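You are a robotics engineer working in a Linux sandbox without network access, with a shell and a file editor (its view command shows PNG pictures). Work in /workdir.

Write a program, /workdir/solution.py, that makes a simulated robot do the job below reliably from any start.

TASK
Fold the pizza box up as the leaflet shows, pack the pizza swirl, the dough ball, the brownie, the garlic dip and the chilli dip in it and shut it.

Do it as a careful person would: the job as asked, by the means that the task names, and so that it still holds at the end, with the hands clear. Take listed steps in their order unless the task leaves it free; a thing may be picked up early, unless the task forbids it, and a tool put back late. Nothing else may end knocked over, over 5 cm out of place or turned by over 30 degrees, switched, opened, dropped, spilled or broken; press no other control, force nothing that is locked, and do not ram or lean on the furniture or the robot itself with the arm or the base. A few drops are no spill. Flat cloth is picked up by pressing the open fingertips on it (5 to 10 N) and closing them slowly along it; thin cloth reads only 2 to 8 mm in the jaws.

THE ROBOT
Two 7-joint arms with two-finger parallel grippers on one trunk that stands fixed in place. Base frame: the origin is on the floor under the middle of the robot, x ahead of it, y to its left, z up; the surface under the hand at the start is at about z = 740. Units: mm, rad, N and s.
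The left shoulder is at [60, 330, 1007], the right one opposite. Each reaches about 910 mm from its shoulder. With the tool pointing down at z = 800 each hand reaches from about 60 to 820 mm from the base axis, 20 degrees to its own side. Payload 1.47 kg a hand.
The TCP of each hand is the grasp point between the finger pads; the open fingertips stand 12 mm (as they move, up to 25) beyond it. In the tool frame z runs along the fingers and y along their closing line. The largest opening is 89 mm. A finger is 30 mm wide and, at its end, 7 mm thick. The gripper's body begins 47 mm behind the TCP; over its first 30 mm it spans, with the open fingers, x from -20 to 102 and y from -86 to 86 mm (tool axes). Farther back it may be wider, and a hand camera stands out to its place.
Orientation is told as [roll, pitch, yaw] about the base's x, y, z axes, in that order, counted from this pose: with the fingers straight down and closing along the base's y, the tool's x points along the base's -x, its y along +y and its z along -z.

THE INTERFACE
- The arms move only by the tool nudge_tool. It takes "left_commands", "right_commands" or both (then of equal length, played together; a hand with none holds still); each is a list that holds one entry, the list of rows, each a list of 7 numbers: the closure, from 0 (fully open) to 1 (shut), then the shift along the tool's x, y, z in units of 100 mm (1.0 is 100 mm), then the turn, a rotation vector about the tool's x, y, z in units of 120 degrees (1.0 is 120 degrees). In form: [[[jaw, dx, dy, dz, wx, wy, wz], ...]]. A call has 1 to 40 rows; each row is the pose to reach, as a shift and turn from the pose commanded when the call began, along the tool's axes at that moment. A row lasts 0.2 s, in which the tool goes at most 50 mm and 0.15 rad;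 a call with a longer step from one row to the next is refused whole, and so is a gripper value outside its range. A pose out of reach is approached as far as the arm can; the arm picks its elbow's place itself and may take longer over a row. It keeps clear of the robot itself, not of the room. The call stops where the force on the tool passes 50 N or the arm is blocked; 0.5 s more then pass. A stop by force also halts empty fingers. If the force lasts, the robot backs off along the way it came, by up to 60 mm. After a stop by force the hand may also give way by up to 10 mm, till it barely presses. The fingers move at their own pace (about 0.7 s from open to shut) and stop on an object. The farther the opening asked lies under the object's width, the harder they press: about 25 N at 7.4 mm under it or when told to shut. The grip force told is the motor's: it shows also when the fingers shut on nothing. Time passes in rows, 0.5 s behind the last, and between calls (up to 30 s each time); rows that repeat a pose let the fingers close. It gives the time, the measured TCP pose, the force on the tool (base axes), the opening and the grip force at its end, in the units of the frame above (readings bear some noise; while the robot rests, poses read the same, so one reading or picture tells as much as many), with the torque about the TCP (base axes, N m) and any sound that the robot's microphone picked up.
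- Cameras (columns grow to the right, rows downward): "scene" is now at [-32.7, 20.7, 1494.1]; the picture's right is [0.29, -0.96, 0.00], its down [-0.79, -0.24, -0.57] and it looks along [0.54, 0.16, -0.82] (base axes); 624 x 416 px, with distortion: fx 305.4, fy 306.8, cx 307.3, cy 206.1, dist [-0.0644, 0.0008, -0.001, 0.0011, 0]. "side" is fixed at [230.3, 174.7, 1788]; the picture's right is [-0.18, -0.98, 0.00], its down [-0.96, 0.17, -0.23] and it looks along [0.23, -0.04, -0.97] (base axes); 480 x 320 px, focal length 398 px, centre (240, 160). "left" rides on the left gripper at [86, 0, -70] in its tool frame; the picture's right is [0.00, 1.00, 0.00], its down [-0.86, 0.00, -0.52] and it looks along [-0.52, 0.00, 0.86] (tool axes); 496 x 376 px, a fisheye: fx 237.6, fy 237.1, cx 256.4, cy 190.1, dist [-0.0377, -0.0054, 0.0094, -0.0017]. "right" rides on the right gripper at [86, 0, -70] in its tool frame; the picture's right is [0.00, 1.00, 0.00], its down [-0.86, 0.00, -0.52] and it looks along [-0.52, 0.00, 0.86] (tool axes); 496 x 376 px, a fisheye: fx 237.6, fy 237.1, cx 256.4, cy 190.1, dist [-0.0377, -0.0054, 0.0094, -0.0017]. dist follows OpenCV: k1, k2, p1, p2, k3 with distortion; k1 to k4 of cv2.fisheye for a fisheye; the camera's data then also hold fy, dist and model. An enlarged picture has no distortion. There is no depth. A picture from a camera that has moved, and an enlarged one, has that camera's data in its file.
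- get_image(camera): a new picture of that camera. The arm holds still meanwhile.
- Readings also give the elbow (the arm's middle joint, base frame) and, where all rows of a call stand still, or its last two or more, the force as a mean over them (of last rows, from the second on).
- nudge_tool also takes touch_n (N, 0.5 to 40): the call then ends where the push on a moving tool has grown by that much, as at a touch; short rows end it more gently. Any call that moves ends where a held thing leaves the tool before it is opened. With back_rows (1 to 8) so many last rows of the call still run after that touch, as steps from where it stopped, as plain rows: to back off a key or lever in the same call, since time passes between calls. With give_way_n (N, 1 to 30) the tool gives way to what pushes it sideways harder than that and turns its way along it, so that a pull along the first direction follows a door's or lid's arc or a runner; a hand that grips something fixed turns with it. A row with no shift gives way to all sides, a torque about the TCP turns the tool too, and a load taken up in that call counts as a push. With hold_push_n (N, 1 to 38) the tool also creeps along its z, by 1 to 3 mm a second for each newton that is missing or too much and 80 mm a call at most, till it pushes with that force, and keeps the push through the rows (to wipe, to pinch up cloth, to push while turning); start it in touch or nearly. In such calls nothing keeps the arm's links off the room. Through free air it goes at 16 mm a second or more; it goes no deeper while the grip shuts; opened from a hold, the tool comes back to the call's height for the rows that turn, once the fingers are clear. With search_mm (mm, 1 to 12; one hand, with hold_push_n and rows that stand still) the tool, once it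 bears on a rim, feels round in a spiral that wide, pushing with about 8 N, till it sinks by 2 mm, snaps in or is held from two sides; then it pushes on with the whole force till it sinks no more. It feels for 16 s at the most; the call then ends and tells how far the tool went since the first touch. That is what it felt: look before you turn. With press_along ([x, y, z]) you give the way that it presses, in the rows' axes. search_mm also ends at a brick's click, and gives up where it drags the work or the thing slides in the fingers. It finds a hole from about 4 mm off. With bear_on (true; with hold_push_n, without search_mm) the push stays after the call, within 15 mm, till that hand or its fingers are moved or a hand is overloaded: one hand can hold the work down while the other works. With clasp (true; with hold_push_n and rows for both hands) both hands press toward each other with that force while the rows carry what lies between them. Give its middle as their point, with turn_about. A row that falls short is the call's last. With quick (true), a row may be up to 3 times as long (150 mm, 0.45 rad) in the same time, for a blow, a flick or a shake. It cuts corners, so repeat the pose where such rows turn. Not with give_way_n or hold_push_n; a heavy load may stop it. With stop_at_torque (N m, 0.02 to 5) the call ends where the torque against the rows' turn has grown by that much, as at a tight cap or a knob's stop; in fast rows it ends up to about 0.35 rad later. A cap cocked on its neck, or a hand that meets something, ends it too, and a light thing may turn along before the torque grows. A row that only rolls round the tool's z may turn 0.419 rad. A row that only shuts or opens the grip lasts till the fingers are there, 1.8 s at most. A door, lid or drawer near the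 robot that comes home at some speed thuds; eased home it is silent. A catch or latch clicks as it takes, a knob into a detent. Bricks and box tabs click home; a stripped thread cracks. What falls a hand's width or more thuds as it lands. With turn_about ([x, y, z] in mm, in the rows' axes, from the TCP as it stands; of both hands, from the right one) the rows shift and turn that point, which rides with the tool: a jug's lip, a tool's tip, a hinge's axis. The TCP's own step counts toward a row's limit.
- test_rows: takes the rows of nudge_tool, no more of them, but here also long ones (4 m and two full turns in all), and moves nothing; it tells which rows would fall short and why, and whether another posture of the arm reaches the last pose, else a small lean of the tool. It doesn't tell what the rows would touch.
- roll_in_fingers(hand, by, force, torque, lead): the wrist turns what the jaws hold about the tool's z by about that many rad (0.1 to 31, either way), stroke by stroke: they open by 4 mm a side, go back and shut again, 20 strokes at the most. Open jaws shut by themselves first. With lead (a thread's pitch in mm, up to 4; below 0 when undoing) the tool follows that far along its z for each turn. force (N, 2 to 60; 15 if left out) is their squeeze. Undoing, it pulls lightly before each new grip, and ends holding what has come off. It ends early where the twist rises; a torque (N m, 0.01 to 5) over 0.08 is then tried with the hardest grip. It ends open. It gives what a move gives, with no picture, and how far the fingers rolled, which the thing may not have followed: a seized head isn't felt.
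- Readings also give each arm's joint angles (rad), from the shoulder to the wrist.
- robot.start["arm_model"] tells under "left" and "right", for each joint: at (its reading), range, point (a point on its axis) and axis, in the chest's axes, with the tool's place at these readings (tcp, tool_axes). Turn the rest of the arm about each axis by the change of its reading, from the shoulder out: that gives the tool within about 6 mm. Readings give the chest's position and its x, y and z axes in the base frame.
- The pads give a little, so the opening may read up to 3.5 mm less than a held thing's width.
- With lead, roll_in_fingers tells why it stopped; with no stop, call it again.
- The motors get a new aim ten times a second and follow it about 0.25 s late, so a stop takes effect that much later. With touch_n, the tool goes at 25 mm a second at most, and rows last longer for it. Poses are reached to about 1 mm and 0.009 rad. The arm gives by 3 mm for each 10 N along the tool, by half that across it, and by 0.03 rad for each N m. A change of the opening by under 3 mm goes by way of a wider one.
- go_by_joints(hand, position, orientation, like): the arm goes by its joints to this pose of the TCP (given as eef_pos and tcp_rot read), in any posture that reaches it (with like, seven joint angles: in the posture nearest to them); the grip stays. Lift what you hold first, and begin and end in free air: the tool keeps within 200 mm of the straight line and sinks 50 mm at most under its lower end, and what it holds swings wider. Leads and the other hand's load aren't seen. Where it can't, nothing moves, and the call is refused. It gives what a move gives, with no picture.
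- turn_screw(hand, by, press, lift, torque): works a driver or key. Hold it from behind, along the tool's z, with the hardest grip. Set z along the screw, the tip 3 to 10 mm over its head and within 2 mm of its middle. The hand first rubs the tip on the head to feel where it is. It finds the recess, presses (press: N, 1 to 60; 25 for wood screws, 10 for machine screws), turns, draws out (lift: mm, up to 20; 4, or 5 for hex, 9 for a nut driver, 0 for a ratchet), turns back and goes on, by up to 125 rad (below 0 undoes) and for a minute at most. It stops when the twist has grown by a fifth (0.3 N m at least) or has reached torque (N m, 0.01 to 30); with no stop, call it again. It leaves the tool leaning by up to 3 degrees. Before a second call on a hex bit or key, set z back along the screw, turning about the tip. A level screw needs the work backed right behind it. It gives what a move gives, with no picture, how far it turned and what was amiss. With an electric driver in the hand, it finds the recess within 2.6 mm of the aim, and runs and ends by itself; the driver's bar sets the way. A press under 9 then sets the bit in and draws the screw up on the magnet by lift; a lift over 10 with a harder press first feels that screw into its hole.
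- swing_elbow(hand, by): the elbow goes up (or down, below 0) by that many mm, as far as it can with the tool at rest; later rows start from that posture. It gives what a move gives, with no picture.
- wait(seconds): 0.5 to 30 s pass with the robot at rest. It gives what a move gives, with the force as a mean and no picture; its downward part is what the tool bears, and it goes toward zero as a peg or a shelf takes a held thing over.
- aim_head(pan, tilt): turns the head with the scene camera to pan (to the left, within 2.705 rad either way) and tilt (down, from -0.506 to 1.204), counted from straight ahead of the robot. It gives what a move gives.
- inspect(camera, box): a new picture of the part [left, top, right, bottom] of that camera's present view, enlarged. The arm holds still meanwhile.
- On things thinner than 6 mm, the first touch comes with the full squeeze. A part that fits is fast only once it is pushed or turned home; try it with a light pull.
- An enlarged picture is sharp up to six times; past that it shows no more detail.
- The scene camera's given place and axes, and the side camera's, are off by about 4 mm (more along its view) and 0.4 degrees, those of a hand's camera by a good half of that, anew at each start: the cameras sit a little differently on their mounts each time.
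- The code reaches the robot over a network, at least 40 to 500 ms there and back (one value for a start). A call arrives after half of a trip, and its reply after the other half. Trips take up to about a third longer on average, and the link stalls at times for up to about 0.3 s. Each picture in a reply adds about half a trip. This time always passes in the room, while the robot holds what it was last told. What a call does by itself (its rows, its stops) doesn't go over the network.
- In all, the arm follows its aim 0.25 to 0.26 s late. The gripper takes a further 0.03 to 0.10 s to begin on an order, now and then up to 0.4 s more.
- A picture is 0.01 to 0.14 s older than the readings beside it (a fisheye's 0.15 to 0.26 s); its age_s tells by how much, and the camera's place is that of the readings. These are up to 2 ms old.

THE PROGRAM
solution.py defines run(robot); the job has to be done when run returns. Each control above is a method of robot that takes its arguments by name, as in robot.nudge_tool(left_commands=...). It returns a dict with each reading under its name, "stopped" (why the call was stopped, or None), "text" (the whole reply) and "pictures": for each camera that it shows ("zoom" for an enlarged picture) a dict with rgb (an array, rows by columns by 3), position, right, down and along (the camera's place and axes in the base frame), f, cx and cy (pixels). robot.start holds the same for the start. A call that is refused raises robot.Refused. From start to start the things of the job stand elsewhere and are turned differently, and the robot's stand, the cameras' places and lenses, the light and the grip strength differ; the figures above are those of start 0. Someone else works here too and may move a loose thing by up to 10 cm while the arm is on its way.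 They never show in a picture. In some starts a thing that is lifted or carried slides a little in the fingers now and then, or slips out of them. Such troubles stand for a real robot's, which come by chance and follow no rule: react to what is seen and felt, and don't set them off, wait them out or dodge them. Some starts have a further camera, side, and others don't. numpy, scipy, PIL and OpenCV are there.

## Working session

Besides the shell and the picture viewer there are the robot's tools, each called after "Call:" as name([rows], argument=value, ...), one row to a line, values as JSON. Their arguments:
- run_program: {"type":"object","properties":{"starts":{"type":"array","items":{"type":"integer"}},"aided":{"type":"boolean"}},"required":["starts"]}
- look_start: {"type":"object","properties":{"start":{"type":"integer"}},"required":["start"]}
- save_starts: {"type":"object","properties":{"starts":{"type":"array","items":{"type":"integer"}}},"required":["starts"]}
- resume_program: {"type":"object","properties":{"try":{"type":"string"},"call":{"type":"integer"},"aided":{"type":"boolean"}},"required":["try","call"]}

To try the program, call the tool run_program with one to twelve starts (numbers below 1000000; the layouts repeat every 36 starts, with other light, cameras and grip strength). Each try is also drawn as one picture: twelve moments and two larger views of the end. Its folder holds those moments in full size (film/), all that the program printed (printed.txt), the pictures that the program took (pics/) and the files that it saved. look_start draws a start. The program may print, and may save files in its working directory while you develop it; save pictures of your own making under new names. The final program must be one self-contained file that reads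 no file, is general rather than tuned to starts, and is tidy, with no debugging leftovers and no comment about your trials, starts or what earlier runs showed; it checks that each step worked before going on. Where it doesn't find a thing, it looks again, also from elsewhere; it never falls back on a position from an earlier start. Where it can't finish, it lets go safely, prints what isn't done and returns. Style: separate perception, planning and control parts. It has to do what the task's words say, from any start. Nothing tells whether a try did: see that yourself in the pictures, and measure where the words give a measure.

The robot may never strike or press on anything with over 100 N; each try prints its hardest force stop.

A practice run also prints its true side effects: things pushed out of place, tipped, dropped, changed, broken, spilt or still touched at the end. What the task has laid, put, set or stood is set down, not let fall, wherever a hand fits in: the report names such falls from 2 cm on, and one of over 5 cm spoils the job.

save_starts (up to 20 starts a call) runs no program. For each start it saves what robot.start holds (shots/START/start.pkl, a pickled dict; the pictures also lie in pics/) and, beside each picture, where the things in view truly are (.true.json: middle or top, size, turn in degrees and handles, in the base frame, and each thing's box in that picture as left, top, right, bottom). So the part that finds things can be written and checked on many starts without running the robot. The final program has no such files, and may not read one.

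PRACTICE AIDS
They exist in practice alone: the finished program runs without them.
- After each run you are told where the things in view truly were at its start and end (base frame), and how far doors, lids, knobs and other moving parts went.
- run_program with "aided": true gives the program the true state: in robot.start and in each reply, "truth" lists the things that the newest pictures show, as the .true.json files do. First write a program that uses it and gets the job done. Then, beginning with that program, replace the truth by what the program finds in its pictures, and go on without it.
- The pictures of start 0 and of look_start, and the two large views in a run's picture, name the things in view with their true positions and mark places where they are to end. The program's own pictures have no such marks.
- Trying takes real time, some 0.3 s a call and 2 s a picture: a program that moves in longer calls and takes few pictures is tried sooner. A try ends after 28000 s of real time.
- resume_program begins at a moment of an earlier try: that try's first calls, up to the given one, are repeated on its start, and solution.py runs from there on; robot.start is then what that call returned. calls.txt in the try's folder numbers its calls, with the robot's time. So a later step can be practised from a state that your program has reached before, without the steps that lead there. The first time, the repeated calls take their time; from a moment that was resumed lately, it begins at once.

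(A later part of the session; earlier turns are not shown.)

```bash
cd /workdir; cat src/p3_ctl.py; cat dev/build.py dev/wrap.py
```

```text
# =============================================================================================
# Control
# =============================================================================================

class Hands:
    """Moves the arms through poses given in the box frame, and does the moves that go by feel."""

    def __init__(self, robot, arms, eyes):
        self.robot, self.arms, self.eyes = robot, arms, eyes
        self.reading = robot.start
        self.aim = {hand: (*tool_pose(self.reading, hand), self.opening(hand)) for hand in HANDS}
        self.pressing, self.carrying, self.clicks, self.misses = {}, False, 0, 0

    # ---- Readings ----

    def opening(self, hand):
        return float(np.clip(self.reading[f"{hand}_width"], 0, FULL_OPENING))

    def force(self, hand, mean=False):
        force = (mean and self.reading.get(f"{hand}_mean force")) or self.reading[f"{hand}_contact_force"]
        return vec(*force) @ self.eyes.frame.axes

    def free(self):
        return [hand for hand in HANDS if hand not in self.pressing]

    def give(self, hand):
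        axes = self.eyes.frame.axes
        return axes.T @ self.arms[hand].give(self.reading[f"{hand}_joint angles"]) @ axes

    def as_pose(self, hand, tool, pad):
        joints, arm, frame = self.reading[f"{hand}_joint angles"], self.arms[hand], self.eyes.frame
        axes, points, _ = arm.chain(joints)
        away = points[5] - arm.shoulder
        twist = -joints[6] * np.sign(axes[6] @ tool[1][:, 2])
        return tool_to_pose(frame, *tool, pad, np.degrees(np.arctan2(away[1], away[0]) + twist) - 180 - frame.yaw)

    def aimed(self, hand, pad=0.0):
        return self.as_pose(hand, self.aim[hand], pad)

    def measured(self, hand, pad=0.0):
        return self.as_pose(hand, (*tool_pose(self.reading, hand), self.opening(hand)), pad)

    # ---- Plain moves ----

    def rows(self, paths, step):
        """Cuts the hands' paths, played together, into rows of (tcp, rotation, opening)."""
        frame = self.eyes.frame
        last = {hand: self.aimed(hand, path[0][7]) for hand, path in paths.items()}
        rows = []
        for i in range(max(map(len, paths.values()))):
            goal = {hand: path[min(i, len(path) - 1)] for hand, path in paths.items()}
            changes = [goal[hand] - last[hand] for hand in paths]
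            count = int(np.ceil(max(max(np.linalg.norm(d[:3]) / step, abs(d[6]) / max(step, 8),
                                        (abs(d[3]) + np.hypot(*d[4:6])) / 7.5, 0.1) for d in changes)))
            rows += [{hand: pose_to_tool(frame, last[hand] + (goal[hand] - last[hand]) * k / count) for hand in paths}
                     for k in range(1, count + 1)]
            last = goal
        return rows

    def send(self, rows, **options):
        commands = {}
        for hand in rows[0]:
            tcp, rot, _ = self.aim[hand]
            commands[f"{hand}_commands"] = [[
                [float(np.clip(1 - opening / FULL_OPENING, 0, 1)), *((p - tcp) @ rot / 100).tolist(),
                 *(Rotation.from_matrix(rot.T @ r).as_rotvec() / np.radians(120)).tolist()]
                for p, r, opening in (row[hand] for row in rows)]]
        self.reading = self.eyes.reading = self.robot.nudge_tool(**commands, **options)
        self.clicks += sum(text.count("click") for text in self.reading["text"].split("\n") if text.startswith("heard"))
        self.aim.update(rows[-1])
        stopped = self.reading["stopped"]
        if stopped and ("left the tool" in stopped or "as much as was asked" in stopped):
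            for hand in self.pressing.keys() - rows[0].keys():
                load = self.pressing[hand]
                self.take_aim(hand, loaded=True)
                self.press(hand, 0.6 * load)
                self.press(hand, load)
        return stopped

    def take_aim(self, hand, loaded=False):
        """Sets the hand's aim from its reading, where the robot has changed it or the two have drifted apart."""
        tcp, rot = tool_pose(self.reading, hand)
        if loaded:
            tcp = tcp - self.eyes.frame.axes @ self.give(hand) @ self.force(hand)
        self.aim[hand] = (tcp, rot, self.aim[hand][2])

    def move(self, step=40.0, rest=0, touch=None, **paths):
        """Plays paths (left=[poses], right=[poses]) at `step` mm a row, then `rest` still rows.

        With `touch` (N) the move ends where the hand meets something; the result tells whether it did.
        """
        rows = self.rows(paths, step)
        rows += rows[-1:] * rest
        while rows:
            count = next((i for i, row in enumerate(rows) if i == 40 or any(
                np.trace(self.aim[h][1].T @ row[h][1]) < -0.7 for h in paths)), len(rows))
            stopped = self.send(rows[:count], **({"touch_n": touch} if touch else {}))
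            if stopped:
                row = re.search(r"row (\d+)", stopped)
                count = min(int(row.group(1)), count) if row else count
                self.aim.update(rows[count - 1])
                touched = "as much as was asked" in stopped
                for hand in paths:
                    self.take_aim(hand, loaded=touched)
                if touched:
                    return True
                if "left the tool" not in stopped:
                    raise Trouble(stopped)
                if self.carrying:
                    self.carrying = False
                    raise Trouble("it has slipped out of the fingers")
                if count < len(rows):
                    self.move(step=step, **{h: [self.as_pose(h, rows[count - 1][h], 0)] for h in paths})
            else:
                self.check_arrival(paths)
            rows = rows[count:]
        return False

    def check_arrival(self, hands):
        for hand in hands:
            tcp, rot = tool_pose(self.reading, hand)
            miss, load = np.linalg.norm(tcp - self.aim[hand][0]), np.linalg.norm(self.force(hand))
            short = re.search(f"{hand} hand out of reach.*", self.reading["text"])
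            if short and miss > 4 + load:
                self.misses += "other arm" not in short.group(0)
                self.take_aim(hand)
                raise OutOfReach(short.group(0))
            if load < 1.6 and (miss > 1.5 or Rotation.from_matrix(rot.T @ self.aim[hand][1]).magnitude() > 0.015):
                self.take_aim(hand)

    def wait(self, seconds):
        self.reading = self.eyes.reading = self.robot.wait(seconds=seconds)

    def mind_elbows(self, leeway=70):
        """Swings up the elbow of a free arm that has drifted sideways, and keeps the left one from drifting to a near wall."""
        for hand in self.free():
            if abs(self.elbow_offset(hand)) > leeway:
                self.reading = self.eyes.reading = self.robot.swing_elbow(hand=hand, by=200)
                self.take_aim(hand)
        room, arm, joints = self.eyes.room, self.arms["left"], self.reading["left_joint angles"]
        if room and room.wall - arm.shoulder[1] < 250 and 0.3 < joints[2] < 1.5 and self.measured("left")[2] > 80:
            tcp, rot, _ = self.aim["left"]
            with suppress(self.robot.Refused):
                self.reading = self.eyes.reading = self.robot.go_by_joints(
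                    hand="left", position=tcp.tolist(), like=arm.unrolled(joints).tolist(),
                    orientation=Rotation.from_matrix(rot @ TOOL_DOWN).as_euler("xyz").tolist())
                self.take_aim("left")

    def elbow_offset(self, hand):
        """How far the elbow stands to the left of the upright plane through shoulder and wrist."""
        arm = self.arms[hand]
        points = arm.chain(self.reading[f"{hand}_joint angles"])[1] - arm.shoulder
        return points[3] @ unit(np.cross(Z, points[5]))

    def travel(self, height=90.0, **goals):
        """Goes up to a safe height, across, and down to the goals."""
        paths = {}
        for hand, goal in goals.items():
            start = self.aimed(hand, goal[7])
            paths[hand] = [changed(start, height=max(start[2], height)), changed(goal, height=max(goal[2], height)), goal]
        self.move(**paths)
        if goals.get("left", Z)[2] > 65:
            self.mind_elbows()

    # ---- Moves by feel ----

    def push(self, hand, path, direction, force, rest, **options):
        """Plays a path while the tool creeps along `direction` so as to keep pushing with `force`."""
        rows = self.rows({hand: path}, 20)
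        along = self.eyes.frame.axes @ direction @ self.aim[hand][1]
        stopped = self.send(rows + rows[-1:] * rest, hold_push_n=float(force), press_along=along.tolist(), **options)
        self.take_aim(hand, loaded=not stopped)
        if stopped and "left the tool" not in stopped:
            raise Trouble(stopped)

    def touch_down(self, hand, spot):
        self.move(**{hand: [changed(spot, shift=8 * Z)]})
        self.pressing[hand] = 3 * Z
        if not self.move(step=2, touch=3, **{hand: [changed(spot, shift=-7 * Z)]}):
            raise Trouble("the fingertips found nothing to press on")

    def bear(self, hand, load):
        """Makes the fingertips bear `load`: the aim goes as far past what they touch as the arm yields."""
        missing = load * min(1, MOST_YIELD / np.linalg.norm(self.give(hand) @ load)) - self.force(hand, mean=True)
        if np.linalg.norm(missing) > 2.5:
            self.move(step=5, rest=3, **{hand: [changed(self.aimed(hand), shift=-self.give(hand) @ missing)]})

    def press(self, hand, load):
        self.pressing[hand] = load
        self.bear(hand, load)

    def hold_down(self, hand, spot, load):
        if hand not in self.pressing:
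            self.touch_down(hand, spot)
            self.press(hand, 0.6 * load)
        self.press(hand, load)
        self.press(hand, load)

    def let_go(self, *hands):
        """Takes the push off along the way that the arm has yielded, so that the card stays put."""
        spots = {hand: changed(self.aimed(hand), self.measured(hand)[:3]) for hand in hands if hand in self.pressing}
        self.pressing = {hand: load for hand, load in self.pressing.items() if hand not in hands}
        if spots:
            self.move(step=6, **{hand: [spot, changed(spot, shift=9 * Z)] for hand, spot in spots.items()})

    def back_out(self, hand):
        """Draws a hand out of whatever it was doing: back along its fingers, then up."""
        now = self.measured(hand)
        if now[2] < 95:
            loose = changed(now, opening=max(now[6] + 12, 50) if 2 < now[6] < 70 else now[6])
            back = changed(loose, body_of(loose, -30 * Z))
            with suppress(OutOfReach):
                self.move(step=10, **{hand: [loose, back, changed(back, height=max(back[2], 110))]})

    def drag(self, goal, force=13):
        """Slides the flat card to `goal` under the fingertips."""
        frame, paths = self.eyes.frame, {}
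        self.move(**{hand: [changed(spot, shift=20 * Z)] for hand, spot in DRAG_SPOTS.items()})
        for hand, spot in DRAG_SPOTS.items():
            self.touch_down(hand, spot)
        for hand, spot in DRAG_SPOTS.items():
            path = slide_path(spot, frame, goal, 5 + 0.05 * frame.gap(goal))
            push = self.give(hand) @ (force * Z)
            pull = self.give(hand) @ (0.3 * force * unit(path[-1][:3] - spot[:3]))
            paths[hand] = [changed(spot, shift=-push)] * 2 + [changed(p, shift=pull - push) for p in path]
        self.move(step=8, rest=1, **paths)
        self.let_go(*HANDS)
        self.move(**{hand: [changed(self.aimed(hand), height=100)] for hand in HANDS})

    def tug(self, goal, force):
        """The right hand makes for a point, pulling with `force` at the most. Tells whether it got there."""
        gaps = [np.inf, np.inf]
        while True:
            way = goal - self.measured("right")[:3]
            gaps.append(np.linalg.norm(way))
            print('       tug', self.measured('right')[:3].round(), self.force('right').round(), round(self.opening('right')))
            if gaps[-1] < 22 or gaps[-1] > gaps[-3] - 6:
                return gaps[-1] < 22
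            self.push("right", [self.aimed("right")], unit(way), force, int(np.clip(gaps[-1] / force, 2, 8)))

    def draw_cloth(self, start, end):
        """The right hand pinches up a cloth, draws it along and lets go of it."""
        self.travel(right=changed(start, height=60))
        self.move(step=4, touch=7, right=[changed(start, height=-2)])
        print('     down', self.measured('right'), self.force('right'))
        try:
            self.move(step=8, rest=3, right=[changed(self.measured("right"), opening=0)])
            self.move(step=10, right=[changed(start, height=26, opening=0)])
            if not self.tug(end[:3] + 26 * Z, 8):
                self.move(step=10, right=[changed(start, height=26, opening=0)])
                raise Trouble("the cloth is caught on the card")
            self.move(step=10, right=[changed(end, height=18, opening=0)])
        finally:
            self.move(step=10, right=[changed(self.aimed("right"), opening=60)])
        self.move(step=15, right=[changed(end, height=110, opening=60)])
        self.eyes.view('scene'); print('     cloth', {k:[round(x) for x in v['centre']] for k,v in self.robot.T.items() if 'cloth' in k or 'towel' in k})

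    def pull(self, goal):
        """Slides the box to `goal` by its front wall."""
        self.move(step=15, left=[changed(PULL_GRIP, opening=36)])
        self.move(step=8, rest=2, left=[PULL_GRIP])
        path = slide_path(PULL_GRIP, self.eyes.frame, goal)
        self.move(step=8, rest=1, left=path)
        self.move(step=15, left=[changed(path[-1], opening=36), changed(path[-1], height=100, opening=36)])

    def lift_edge(self, crease, angles, force, overhangs):
        """Lifts a panel off the table by friction: a pad presses on its cut edge and follows its arc.

        Gives the last angle at which the edge was on the pad, or None if no edge was met.
        """
        hand, out, length = crease.hand, crease.out, crease.length
        start = crease.beside(6, -1.5, 15) if overhangs else crease.beside(6, 0.7, 6)
        self.travel(**{hand: changed(start, shift=2 * out + 9 * Z)})
        self.move(step=3, rest=2, **{hand: [changed(start, shift=-self.give(hand) @ (3 * Z))]})
        for _ in range(0 if overhangs else 2):
            self.bear(hand, 3 * Z)
        creep = unit(np.minimum(-self.give(hand) @ out, vec(np.inf, np.inf, 0)))
        self.push(hand, [self.aimed(hand, start[7])], creep, -creep @ (force * out + 0.45 * force * Z), 11)
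        flat = self.measured(hand, start[7])[:3]
        short = (flat - crease.hinge) @ out - length
        if short > 6:
            raise Trouble(f"the pad does not get to the {crease.name}'s edge")
        if short < -8 or self.force(hand) @ out < 0.4 * force:
            return None

        def arc(goal):
            """The pad's place and the panel's angle now, and the way from there to the angle `goal`."""
            point = self.measured(hand, start[7])[:3]
            arm = point - flat + length * out
            now = np.degrees(np.arctan2(arm[2], arm @ out))
            return now, [(s, point + length * (crease.along(now + (goal - now) * s) - crease.along(now)))
                         for s in (0.25, 0.5, 0.75, 1)]

        for before, angle in zip((0, *angles), angles):
            now, way = arc(angle)
            load = force * crease.along(angle) - min(250, 14 * angle) / length * crease.along(angle + 90)
            self.take_aim(hand)
            spring = self.give(hand) @ (self.force(hand) - load)
            self.push(hand, [changed(start, p + spring * s) for s, p in way], -crease.along((angle + now) / 2), force, 2)
            if self.force(hand) @ crease.along(angle) < 0.3 * force:
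                return before
        spring = self.give(hand) @ self.force(hand)
        path = [changed(start, p - (1 - s) * spring) for s, p in arc(angles[-1] - 22)[1]]
        self.move(**{hand: path + [changed(path[-1], shift=15 * out)]})
        return angles[-1]

    def bend_over(self, crease, angle):
        """Gets a pad under a lifted panel, bends it to `angle` and keeps it there. Gives its resistance."""
        hand, end = crease.hand, crease.behind(angle)
        self.move(step=8, **{hand: [crease.beside(9, 5)]})
        self.move(step=8, rest=2, **{hand: [crease.beside(-4, 5)] + crease.sweep(30, angle)})
        for _ in range(round(crease.seconds / 1.7)):
            miss = (end - self.measured(hand, end[7]))[:3] * (np.linalg.norm(self.force(hand)) < 18)
            miss *= 0.8 * min(1, 6 / max(np.linalg.norm(miss), 0.1))
            self.move(rest=5, **{hand: [changed(self.aimed(hand, end[7]), shift=miss)]})
        resistance = self.force(hand, mean=True) @ crease.along(angle - 90)
        clear = crease.hinge + 35 * crease.out
        self.move(step=15, **{hand: crease.sweep(angle, 70) + [crease.pad_at(clear + 45 * Z), crease.pad_at(clear + 90 * Z, 12)]})
        return resistance

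    def grip(self, spot, width):
        """The left hand closes step by step till it holds something gently. Tells whether it does."""
        for squeeze in (5.5, 10, 14.5):
            self.move(step=5, rest=4, left=[changed(spot, opening=width - squeeze)])
            print('     grip', self.opening('left'), self.reading["left_finger_force"], self.force('left').round(1))
            if self.reading["left_finger_force"] > 7:
                self.carrying = True
                break
        return self.carrying

    def set_down(self):
        """Lowers what the left hand carries till it stands, lets go of it and rises."""
        with suppress(Trouble):
            self.move(step=3, touch=2, left=[changed(self.aimed("left"), height=1)])
        self.carrying = False
        down = self.measured("left")
        print('     down', down[:3].round(1), self.force('left').round(1))
        self.move(step=3, rest=2, left=[changed(down, shift=0.5 * Z, opening=down[6] + 8)])
        self.move(step=15, left=[changed(self.aimed("left"), height=CARRY_HEIGHT)])
"""build.py [stop=N] [from=RUN:STEP] [final] [extra=FILE]"""
import sys,base64,pickle,zlib,glob
a=dict((x.split('=')+[1])[:2] for x in sys.argv[1:])
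src=''.join(open(f'/workdir/src/{n}.py').read() for n in('p0_model','p1_see','p2_plan','p3_ctl','p4_job'))
if 'final' not in a:
    st=None
    if 'from' in a:
        st=[]
        for item in a['from'].split(','):
            r,k=item.split(':'); f=f'/workdir/runs/{r}/state_{k}.bin'; b=open(f,'rb').read(); st.append(base64.b64encode(b).decode())
            print(f,'resume at call',pickle.loads(zlib.decompress(b))['n'])
    src+=open('/workdir/dev/wrap.py').read()+f'\nSTOP={a.get("stop",99)}\nSTATE={st!r}\n'
    if 'extra' in a: src+=open(a['extra']).read()
open('/workdir/solution.py','w').write(src); compile(src,'s','exec'); print(len(src.split('\n')),'lines')


# ================= development wrapper =================
import pickle, base64, zlib, traceback, time as _time
np.set_printoptions(precision=1, suppress=True, linewidth=220)
SHORT={'left side':'Fs','right side':'Ns','left front ear':'Ffe','right front ear':'Nfe','left back ear':'Fbe','right back ear':'Nbe','front wall':'f1','wall top':'f2','inner wall':'f3','back wall':'k1','lid':'k2','lid flap':'k3','left lid wing':'Fw','right lid wing':'Nw'}
_print=print; _out=open('out.txt','w')
def print(*a):
    import re
    _out.write(re.sub(r'np\.\w+\(([^()]*)\)',r'\1',' '.join(map(str,a)))+'\n'); _out.flush()
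    if str(a[0]).startswith(('FAILED','END')): _print(*a)
    if str(a[0]).startswith('Trying'): _print(a[0][16:110])
class Spy:
    def __init__(s, robot, n=0):
        s._r=robot; s.n=n; s.start=robot.start; s.Refused=robot.Refused; s.T={}; s.job=None; s.log=open('calls_log.txt','w'); s.t=robot.start['t']; s.note(robot.start)
    def note(s,r):
        s.t=r.get('t',s.t)
        for t in r.get('truth') or []: s.T[t['name'].replace('pizza box ','')]=t
    def angles(s):
        return ' '.join('%s=%.0f'%(v,s.T[k]['now']) for k,v in SHORT.items() if k in s.T and abs(s.T[k]['now'])>.7)
    def __getattr__(s,name):
        f=getattr(s._r,name)
        def call(**k):
            try: r=f(**k)
            except s.Refused as e:
                print('REFUSED',name,e); raise
            s.n+=1; s.note(r)
            if name in('nudge_tool','wait','go_by_joints','swing_elbow'):
                who=traceback.extract_stack()[:-1]; who='>'.join(f.name for f in who if f.name not in('run','send','<lambda>','<module>','<genexpr>','_run_module_as_main','_run_code','run_path','_run_module_code','move'))[-60:]
                o='%d t=%.0f %s'%(s.n,s.t,who)
                if s.job:
                    H=s.job.hands; old=H.reading; H.reading=r
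                    for h in HANDS:
                        if h+'_commands' in k or h in H.pressing:
                            m=H.measured(h); o+=' | %s%s n%d %s y%.0f l%s w%.1f F%s'%(h[0].upper(),'' if h+'_commands' in k else '(still)',len(k.get(h+'_commands',[[]])[0]),m[:3],m[3],m[4:6].round(),m[6],H.force(h))+' e%d,%d,%d'%tuple(r[h+'_elbow'])
                    H.reading=old
                notes=[l for l in r['text'].split('\n') if any(w in l for w in('out of reach','heard','leant','stopped','short'))]
                o+=' '+s.angles() if r.get('truth') else ''
                s.log.write(o+''.join('\n      ! '+l[:260] for l in notes)+'\n'); s.log.flush()
                for l in notes:
                    if 'out of reach' in l or 'leant' in l or 'thud' in l: print('   !!',s.n,who[-30:],l[:200])
            return r
        return call
_locate=Eyes.locate; LOOKS=[]
def locate(self,*a,**k):
    old=self.frame; v=_locate(self,*a,**k); s=self.robot; f=self.frame; b=s.T.get('pizza box')
    o='  look#%d t=%.0f %s moved %s'%(s.n,s.t,vec(f.x,f.y,f.yaw) if v else 'FAILED',vec(f.x-old.x,f.y-old.y,f.yaw-old.yaw))
    if b: o+=' err %s tilt %s %s'%(vec(f.x-b['centre'][0],f.y-b['centre'][1],wrap(f.yaw-b['yaw']-180)),b['tilt'],s.angles())
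    print(o); s.log.write(o+'\n')
    import hashlib,copy
    LOOKS.append(dict(n=s.n,reading={k:x for k,x in self.reading.items() if k!='pictures'},frame=(f.x,f.y,f.yaw),angles=dict(self.angles),firm=list(self.firm),mounts=copy.deepcopy(self.mounts),truth=copy.deepcopy(s.T),
        views=[(x.camera,hashlib.md5(np.ascontiguousarray(x.data['rgb']).tobytes()).hexdigest()) for x in v or []]))
    pickle.dump(LOOKS,open('looks.pkl','wb'))
    return v
Eyes.locate=locate
_calibrate=Eyes.calibrate; SURVEYS=[]
def calibrate(self,views):
    ok=_calibrate(self,views); s=self.robot
    SURVEYS.append(dict(views=[dict(v.__dict__,rgb=None,warmth=None) for v in views],frame=(self.frame.x,self.frame.y,self.frame.yaw),room=self.room and self.room.__dict__,tints=self.tints))
    pickle.dump(SURVEYS,open('survey.pkl','wb'))
    print('   survey',ok,vec(*SURVEYS[-1]['frame']),self.room and (self.room.wall,self.room.edge,[len(x) for x in self.room.on_blank]),{k:[round(x) for x in v['centre']] for k,v in s.T.items() if 'cloth' in k or 'towel' in k})
    return ok
Eyes.calibrate=calibrate
def snapshot(job,spy,i):
    e,h=job.eyes,job.hands
    plain=lambda o,skip:{k:v for k,v in o.__dict__.items() if k not in skip}
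    d=dict(step=i,n=spy.n,arms={k:a.__dict__ for k,a in job.arms.items()},eyes=plain(e,('robot','arms','frame','room','scene','reading')),frame=(e.frame.x,e.frame.y,e.frame.yaw),room=e.room and e.room.__dict__,
           hands=plain(h,('robot','arms','eyes','reading')),holding=next((k for k,v in globals().items() if v is job.holding and isinstance(v,Hold)),None),sightings={k:tuple(v) for k,v in job.sightings.items()},job=plain(job,('robot','arms','eyes','hands','sightings','holding')),reading={k:v for k,v in h.reading.items() if k not in('pictures',)})
    open('state_%d.bin'%i,'wb').write(zlib.compress(pickle.dumps(d)))
def run(robot):
    st=STATE and min((pickle.loads(zlib.decompress(base64.b64decode(x))) for x in STATE),key=lambda d:abs(d['reading']['t']-robot.start['t']))
    if st and isinstance(st['hands']['pressing'],set): st['hands']['pressing']={h:33*Z for h in st['hands']['pressing']}
    spy=Spy(robot,st['n'] if st else 0); first=0
    if st:
        class A(ArmModel):
            def __init__(s,start,hand): s.__dict__.update(st['arms'][hand])
        globals()['ArmModel']=A; spy.start=st['reading']
    job=Job(spy); spy.job=job
    if st:
        first=st['step']; job.eyes.__dict__.update(st['eyes']); job.eyes.frame=Frame(*st['frame']); job.hands.__dict__.update(st['hands']); job.__dict__.update(st['job']); job.holding=globals().get(st['holding']); job.sightings={k:Sighting(*v) for k,v in st['sightings'].items()}
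        job.eyes.room=Room.__new__(Room); job.eyes.room.__dict__=st['room']; job.eyes.view('scene')
    t0=_time.time()
    try:
        steps=job.steps()
        for i,step in enumerate(steps):
            if i<first: continue
            if i>first or not st: snapshot(job,spy,i)
            if first<STOP<=i: break
            print('== %d %s (call %d, t=%.0f, real %.0f)'%(i,step.words,spy.n,spy.t,_time.time()-t0)); spy.log.write('== %d %s\n'%(i,step.words))
            job.perform(step,steps[i+1:])
        print('END t=%.0f'%spy.t,spy.angles())
    except Exception as e:
        print('FAILED call',spy.n,repr(e)[:300],'@',' > '.join('%s:%d'%(f.name,f.lineno) for f in traceback.extract_tb(e.__traceback__)[1:]),spy.angles())
        for c in('scene','left','right'): job.eyes.view(c)
        with suppress(Trouble): job.back_out()
```

```bash
cd /workdir; cat src/p4_job.py
```

```text
# =============================================================================================
# The job
# =============================================================================================

Step = namedtuple("Step", "words needs action")

ATTEMPTS = 5


class Job:
    """The steps in the leaflet's order, each checked before the next begins."""

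    def __init__(self, robot):
        self.robot = robot
        self.arms = {hand: ArmModel(robot.start, hand) for hand in HANDS}
        self.eyes = Eyes(robot, self.arms)
        self.hands = Hands(robot, self.arms, self.eyes)
        self.attempt, self.holding, self.lifted, self.locked = 0, None, set(), False
        self.parked, self.sightings, self.packed = [], {}, []

    def steps(self):
        def folding(crease, *needs):
            return Step(f"fold up the {crease.name}", crease_needs(crease, *needs), partial(self.fold, crease))

        return [
            Step("find the blank", None, self.survey),
            Step("get the cloth off the blank", None, self.park_cloths),
            Step("put the cloth back", crease_needs(FAR_SIDE, PANELS, 60, 150), self.return_cloths),
            folding(FAR_SIDE, PANELS, 60, 150),
            folding(NEAR_SIDE, PANELS, 50),
            *(Step(f"fold in the {name}", ear_needs(name), partial(self.fold_ear, name)) for name in EARS),
            Step("fold up the front wall", front_needs(), self.raise_front),
            Step("lock the front wall over the ears", None, self.lock_front),
            Step("get the lid's edge off the table", crease_needs(FLAP, TRAY, 42), self.lift_flap),
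            Step("fold up the back wall", crease_needs(BACK_WALL, TRAY, 42), self.fold_back),
            folding(FAR_WING, TRAY, 58),
            folding(FLAP, TRAY, 42),
            folding(NEAR_WING, TRAY, 45),
            *(Step(f"pack the {name}", packing_needs(), partial(self.pack, name)) for name in FOODS),
            Step("shut the lid", packing_needs(), self.shut)]

    def perform(self, step, later):
        """Does a step. After a setback it backs out, looks, and begins the step again."""
        self.hands.misses = 0
        for self.attempt in range(ATTEMPTS):
            try:
                if self.attempt:
                    self.back_out()
                    if self.eyes.room:
                        self.look()
                if step.needs:
                    self.make_room([s.needs for s in (step, *later) if s.needs])
                self.hands.mind_elbows()
                return step.action()
            except Trouble as trouble:
                if self.attempt == ATTEMPTS - 1:
                    raise
                print(f"Trying again to {step.words}: {trouble}")

    def back_out(self):
        """Sets down what is carried and takes both hands off the work."""
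        hands = self.hands
        for hand in HANDS:
            hands.take_aim(hand, loaded=True)
        if hands.carrying:
            hands.set_down()
        hands.mind_elbows(leeway=40)
        for hand in hands.free():
            hands.back_out(hand)
        self.release()

    # ---- Looking ----

    def in_box_frame(self, p):
        """A pose that is given in base axes."""
        frame = self.eyes.frame
        return pose(frame.from_base(p[:3] + TABLE_Z * Z), p[3] - frame.yaw, vec(*p[4:6], 0) @ frame.axes, p[6])

    def survey(self):
        """Finds the blank, then views it with each hand from two opposite sides to calibrate the cameras."""
        eyes = self.eyes
        views = eyes.find_blank()
        for pan in (0.3, -0.3, 0.9):
            if views is None:
                self.robot.aim_head(pan=pan, tilt=0.95)
                views = eyes.find_blank()
        if views is None:
            raise Trouble("no flat pizza box is in sight")
        x, y = np.clip(eyes.frame.x - 30, 380, 520), np.clip(eyes.frame.y, 50, 220)
        for yaw in (-90, -180, -270):
            self.hands.move(rest=1, **{hand: [self.in_box_frame(pose((x, y + dy, 210), yaw, opening=FULL_OPENING))]
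                                       for hand, dy in (("left", 190), ("right", -230))})
            views += [eyes.view(camera) for camera in (HANDS + ("scene",))]
        if not eyes.calibrate(views + eyes.box_views(())):
            raise Trouble("the pictures of the blank do not agree")

    def look(self):
        """Measures where the box is; if that fails, looks again with the hands raised."""
        hands = self.hands
        views = self.eyes.locate(hands.free(), held=bool(hands.pressing))
        if views is None:
            hands.move(rest=1, **{hand: [changed(hands.aimed(hand), height=190)] for hand in hands.free()})
            views = self.eyes.locate()
        if views is None:
            raise Trouble("the box is not where it can be seen")
        return views

    def hover(self, **spots):
        """Brings hands over the free box, and makes sure that it is still there."""
        self.hands.travel(**{hand: changed(spot, height=max(spot[2], 90)) for hand, spot in spots.items()})
        self.hands.mind_elbows()
        before = self.eyes.frame
        self.look()
        if self.eyes.frame.gap(before) > 25:
            raise Trouble("the box has moved")

    def check_angle(self, name, least, lowest=0):
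        seen = self.eyes.angle_range(self.look(), name, lowest)
        print('   angle', name, seen)
        if seen[0] < least:
            raise Trouble(f"the {name} does not stay up")

    # ---- Placing and holding the box ----

    def make_room(self, needs):
        """Slides the box if its place does not suit the first of these needs."""
        eyes, hands = self.eyes, self.hands

        def spare(frame):
            return leeway(eyes.room, self.arms, needs[0], frame.origin[None], frame.yaw, hands.misses)[0]

        if spare(eyes.frame) > -7:
            return
        goal = choose_place(eyes.room, self.arms, needs, eyes.frame, hands.misses)
        print('   place', round(spare(eyes.frame)), vec(goal.x, goal.y, goal.yaw), round(spare(goal)))
        if spare(eyes.frame) > spare(goal) - 6:
            return
        self.release()
        for tolerance in (14, 18, 30):
            if self.locked:
                hands.travel(right=CLEAR_OF_LID)
                self.hover(left=changed(PULL_GRIP, opening=36))
                hands.pull(goal)
            else:
                self.hover(**DRAG_SPOTS)
                hands.drag(goal)
            eyes.frame = goal
            self.look()
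            if eyes.frame.gap(goal) < tolerance and (tolerance > 20 or spare(eyes.frame) > min(0, spare(goal)) - 5):
                return
        raise Trouble("the box does not slide")

    def park_cloths(self):
        """Holds the blank and draws off it what cloth lies on its lid."""
        pulls = cloth_pulls(self.eyes.room, self.eyes.frame)
        print('   cloths', [[p[:2] for p in q] for q in pulls])
        for start, end, back in pulls[len(self.parked):]:
            self.hold(TRAY_BY_LEFT, aside=CLEAR_OF_LID)
            self.hands.draw_cloth(self.in_box_frame(start), self.in_box_frame(end))
            self.parked.append((end, back))
        self.release()

    def return_cloths(self):
        """Draws the cloths back to where they lay, now that the blank has been slid away from there."""
        if not self.parked:
            return
        while self.parked:
            self.hands.draw_cloth(*map(self.in_box_frame, self.parked.pop()))
        self.survey()
        self.park_cloths()
        if self.parked:
            raise Trouble("a cloth still lay on the lid")

    def hold(self, hold, toward=0 * Z, aside=None):
        """Has a hand press the card down, and lean on it `toward` the other hand so that it will not slide."""
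        hands = self.hands
        if self.holding is not hold:
            self.release()
            hands.travel(**{OTHER[hold.hand]: hold.aside if aside is None else aside})
            way = lid_arc(range(55, 4, -10)) if hold is LID_BY_LEFT else [changed(hold.spot, shift=25 * Z)]
            self.hover(**{hold.hand: way[0]})
            self.holding, self.eyes.lid_down = hold, hold is LID_BY_LEFT
            hands.move(step=10 if hold is LID_BY_LEFT else 30, **{hold.hand: way})
        hands.hold_down(hold.hand, hold.spot, hold.force * Z - 6 * toward)

    def release(self):
        hands, pressing = self.hands, list(self.hands.pressing)
        if self.eyes.lid_down:
            hands.travel(right=CLEAR_OF_LID)
        hands.let_go(*pressing)
        if self.eyes.lid_down:
            hands.move(step=6, left=lid_arc(range(8, 57, 8)))
        elif pressing:
            hands.move(**{hand: [changed(hands.aimed(hand), height=95)] for hand in pressing})
        self.holding, self.eyes.lid_down = None, False

    # ---- Folding ----

    def lift(self, crease, angles=(8, 20, 34, 48)):
        """Holds the card and gets a panel's edge off the table, pressing harder after each slip."""
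        eyes = self.eyes
        self.hold(crease.hold, crease.out)
        if crease.name in self.lifted:
            self.look()
            self.hands.travel(**{crease.hand: crease.beside(12, 25)})
            return
        self.hands.travel(**{crease.hand: crease.beside(8, 90, 6)})
        self.look()
        overhangs = eyes.room.inland(eyes.frame.to_base(crease.hinge + crease.length * crease.out)) < 0
        eyes.mark({crease.name: 20})
        reached = self.hands.lift_edge(crease, angles, 13 + min(self.attempt, 3), overhangs)
        if reached is None or reached >= angles[-2]:
            self.lifted.add(crease.name)
        if reached != angles[-1]:
            raise Trouble(f"the {crease.name}'s edge is not on the pad")

    def check_lifted(self, crease, name, least):
        """Looks whether a fold has taken; if not, the panel counts as flat again."""
        self.lifted.discard(crease.name)
        self.check_angle(name, least)

    def fold(self, crease):
        self.lift(crease)
        resistance = self.hands.bend_over(crease, crease.over + min(3 * self.attempt, 6))
        self.eyes.mark({crease.name: 0.66 * crease.over - 10})
        print('   resistance', round(resistance, 1))
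        self.check_lifted(crease, crease.name, crease.least)

    def fold_ear(self, name):
        hands, hand = self.hands, OTHER[EARS[name].hand]
        down, inward, out = ear_path(name)
        self.hold(EARS[name])
        hands.travel(85, **{hand: down[0]})
        hands.move(step=25, **{hand: down[1:]})
        hands.move(step=8, rest=2, **{hand: inward})
        hands.wait(5)
        print('   resistance', round(np.linalg.norm(hands.force(hand, mean=True)), 1))
        hands.move(step=15, **{hand: out})
        self.eyes.mark({name: 88})
        self.check_angle(name, -12, lowest=-50)

    def raise_front(self):
        hands = self.hands
        self.lift(INNER_WALL, (8, 20, 34, 46, 57))
        under, up, away = front_raise_path()
        hands.move(step=8, left=under)
        self.eyes.mark({"front wall": 42, "wall top": 10, "inner wall": 14})
        hands.move(step=8, rest=2, left=up)
        hands.move(step=12, left=away)
        self.check_lifted(INNER_WALL, "front wall", 20)

    def lock_front(self):
        """The left hand rolls the inner wall over and keeps it there; the right presses the tabs into their slots."""
        hands = self.hands
        catch, roll = front_roll_path()
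        self.hold(TRAY_BY_RIGHT, 0.5 * Y)
        hands.travel(75, left=catch[0])
        hands.move(step=8, rest=1, left=catch[1:])
        hands.move(step=4, left=roll)
        for _ in range(4):
            hands.move(step=3, rest=6, left=FRONT_SQUEEZING)
            if hands.opening("left") < 12:
                break
        else:
            raise Trouble("the inner wall does not go down")
        hands.move(step=4, left=[ROUND_FRONT_WALL])
        self.release()
        hands.mind_elbows()
        hands.travel(right=changed(ON_FRONT_WALL, shift=12 * Z))
        hands.hold_down("right", ON_FRONT_WALL, 34 * Z)
        for drop in (6, 11, 16):
            print('   seat', drop, hands.measured('right')[:3].round(1), hands.force('right').round(1), hands.force('left').round(1), hands.opening('left'), hands.clicks)
            if hands.clicks < 2:
                hands.move(step=2, rest=3, left=[changed(ROUND_FRONT_WALL, shift=-drop * Z)])
                hands.press("right", 34 * Z)
        hands.let_go("right")
        hands.move(right=[changed(ON_FRONT_WALL, height=75), changed(ON_FRONT_WALL, (-20, -60, 130))])
        hands.move(step=15, left=[changed(ROUND_FRONT_WALL, opening=40), changed(ROUND_FRONT_WALL, height=90, opening=40)])
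        hands.move(left=[pose((0, 190, 130), -180, opening=60)])
        if hands.clicks < 2:
            raise Trouble("the tabs did not click into their slots")
        self.eyes.mark({"front wall": 90, "wall top": 86, "inner wall": 94, "far side": 89, "near side": 89,
                        "far front ear": 90, "near front ear": 90}, firm=True)
        self.check_angle("front wall", 76)
        self.locked = True

    def lift_flap(self):
        """Bends the flap up a little, so that a pad gets under the lid."""
        self.lift(FLAP)

    def fold_back(self):
        """Raises the back wall by the lid, and lays it back as far as it will go."""
        hands, eyes, crease = self.hands, self.eyes, BACK_WALL
        self.hold(crease.hold, aside=CLEAR_OF_LID)
        hands.travel(right=FLAP.beside(12, 90))
        self.look()
        hands.move(step=25, right=[FLAP.beside(12, 25)])
        hands.move(step=8, right=[FLAP.beside(9, 5), FLAP.beside(-5, 5), FLAP.beside(-10, 12), crease.behind(12)])
        eyes.mark({"back wall": 22, "lid": 7})
        hands.move(step=16, rest=10, right=crease.sweep(16, crease.over))
        hands.move(step=20, right=crease.sweep(crease.over, 22) + [changed(crease.behind(22), shift=-45 * Y)])
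        self.check_angle("back wall", 10)

    # ---- Packing ----

    def notice(self, views, around, radius):
        """Notes the foods that these pictures show near a base-frame point, and gives their names."""
        found = {name: find_food(views, self.eyes.tints, name, around, radius) for name in FOODS if name not in self.packed}
        self.sightings.update({name: sighting for name, sighting in found.items() if sighting})
        return [name for name in found if found[name]]

    def grasp_for(self, name):
        frame = self.eyes.frame
        obstacles = [(s.point, FOODS[n].length / 2) for n, s in self.sightings.items() if n != name]
        obstacles += [(point, 5) for point in frame.to_base(TRAY_WALLS)]
        return choose_grasp(name, self.sightings[name], frame, self.arms["left"].shoulder, obstacles, self.eyes.room.wall)

    def over_food(self, name, grasp, height):
        return self.in_box_frame(gripping((*self.sightings[name].point[:2], height), grasp.yaw, grasp.tilt, grasp.width + 20))

    def search_food(self, name):
        """Looks for a food from above, from one place after the other."""
        eyes = self.eyes
        for x, y in ((430, eyes.room.wall - 200), (600, eyes.room.wall - 200), (eyes.frame.x - 50, eyes.frame.y)):
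            self.hands.travel(left=self.in_box_frame(pose((x, y, 190), -180, opening=FULL_OPENING)))
            self.hands.wait(0.5)
            if name in self.notice([eyes.view("left"), eyes.view("scene")], vec(x + 60, y + 60), 280):
                return
        raise Trouble(f"the {name} is not to be seen")

    def spot_food(self, name):
        """Brings the left hand over a food, till a picture from there shows it where it was expected."""
        for _ in range(4):
            if name not in self.sightings:
                self.search_food(name)
            self.hands.travel(left=self.over_food(name, self.grasp_for(name), 100))
            self.hands.wait(0.5)
            view, expected = self.eyes.view("left"), self.sightings.pop(name).point
            self.notice([view], expected, 130)
            sighting = find_food([view], self.eyes.tints, name, expected, 30)
            if sighting:
                self.sightings[name] = sighting
                return view
        raise Trouble(f"the {name} is not where it was seen")

    def pick(self, name, view):
        """Feels for the ground beside a food and grips it just above that."""
        hands, grasp = self.hands, self.grasp_for(name)
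        hands.travel(left=self.over_food(name, grasp, 48))
        hands.move(step=4, touch=2.5, left=[self.over_food(name, grasp, -2)])
        ground = hands.measured("left")[2] - 15 * sin(abs(grasp.tilt))
        print('   pick', name, self.sightings[name], grasp, round(ground, 1))
        sighting = find_food([view], self.eyes.tints, name, self.sightings[name].point, 10, ground)
        if ground > BOARD + 9 or sighting is None:
            raise Trouble(f"the fingers came down on the {name}")
        self.sightings[name] = sighting
        grip = self.over_food(name, grasp, hands.measured("left")[2] + 5)
        hands.move(left=[grip])
        if not hands.grip(grip, FOODS[name].length):
            raise Trouble(f"the {name} is not between the fingers")
        return grasp

    def lies_well(self, name):
        return fits_in_box(name, *self.eyes.frame.from_base(self.sightings[name].point)[:2], self.contents())

    def contents(self):
        return {name: self.eyes.frame.from_base(self.sightings[name].point)[:2] for name in self.packed}

    def pack(self, name):
        hands, eyes = self.hands, self.eyes
        self.release()
        view = self.spot_food(name)
        if not self.lies_well(name):
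            grasp = self.pick(name, view)
            grip, contents = hands.aimed("left"), self.contents()
            hands.move(step=10, left=[changed(grip, shift=15 * Z)])
            hands.move(step=25, left=[changed(grip, height=CARRY_HEIGHT)])
            slot = gripping((*choose_slot(name, contents), CARRY_HEIGHT), -180, grasp.tilt, grip[6])
            hands.move(step=25, left=[slot])
            before = eyes.frame
            self.look()
            self.sightings.update({n: self.sightings[n]._replace(point=eyes.frame.to_base(before.from_base(self.sightings[n].point)))
                                   for n in self.packed})
            hands.move(step=25, left=[slot])
            hands.move(step=12, left=[changed(slot, height=42)])
            hands.set_down()
            hands.travel(left=pose((-50, 0, 130), -180, opening=FULL_OPENING))
            self.look()
            del self.sightings[name]
            sighting = find_food([eyes.view("left")], eyes.tints, name, eyes.frame.origin, 95, CARD)
            print('     in box', sighting and (eyes.frame.from_base(sighting.point).round(), round(sighting.score, 2)))
            if sighting is None:
                raise Trouble(f"the {name} does not show in the box")
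            self.sightings[name] = sighting
            if not self.lies_well(name):
                raise Trouble(f"the {name} lies in the lid's way")
        self.packed.append(name)

    # ---- Shutting ----

    def shut(self):
        """The right hand brings the lid over; the left steadies the box, tucks the flap in and presses the lid home."""
        hands, eyes = self.hands, self.eyes
        hands.travel(250 if "lid" in self.lifted else 90, left=pose((0, 135, 90), -180, (0, 45)))
        views = self.look()
        start = 66 if "lid" in self.lifted else max(eyes.angle_range(views, "back wall", highest=80)[0] - 4, 8)
        hands.move(step=15, left=[BEFORE_FRONT_WALL, changed(BEFORE_FRONT_WALL, (0, 102.5, 38))])
        hands.travel(170, right=changed(under_lid(start), shift=-45 * Y + 10 * Z))
        self.lifted.add("lid")
        eyes.mark({"back wall": 50, "lid": 50})
        hands.move(step=15, right=[under_lid(a) for a in np.linspace(start, 90, 10)])
        hands.move(step=10, rest=1, right=LID_LOWERING)
        hands.move(step=15, left=[BEFORE_FRONT_WALL, pose((0, 150, 125), -180, (0, 50), 30)])
        hands.move(step=15, left=[changed(on_flap(25, 62, 23, 50), shift=(0, 12, 12))])
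        hands.move(step=4, left=FLAP_TUCKING + LID_PRESSING[:2])
        hands.move(step=4, left=LID_PRESSING[2:])
        hands.move(step=3, touch=6, left=[on_lid_end(48, 52, 12)])
        height = hands.measured("left", pad=1)[2]
        print('   press', height, hands.force('left').round(1))
        hands.move(step=15, right=OFF_LID)
        hands.move(step=10, left=[on_lid_end(80, 52, 12), on_lid_end(110, 52, 12)])
        hands.move(left=[pose((0, 190, 150), -180, opening=FULL_OPENING)])
        if height > SHUT_HEIGHT + 4:
            raise Trouble("the lid does not go down")
        hands.wait(3)
        eyes.mark({"back wall": 88, "lid": 93, "flap": 87, "far wing": 95, "near wing": 95})
        views = self.look()
        print('   shut', eyes.angle_range(views, "lid", highest=100), eyes.angle_range(views, "flap", highest=100))
        if eyes.angle_range(views, "lid", highest=100)[0] < 84:
            raise Trouble("the lid does not stay down")


def run(robot):
    job = Job(robot)
    steps = job.steps()
    for i, step in enumerate(steps):
        try:
            job.perform(step, steps[i + 1:])
        except (Trouble, robot.Refused) as trouble:
            print(f"Could not {step.words}: {trouble}")
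            print("Not done: " + "; ".join(s.words for s in steps[i:]))
            with suppress(Trouble, robot.Refused):
                job.back_out()
            return
    print("The box is folded, packed and shut.")
```

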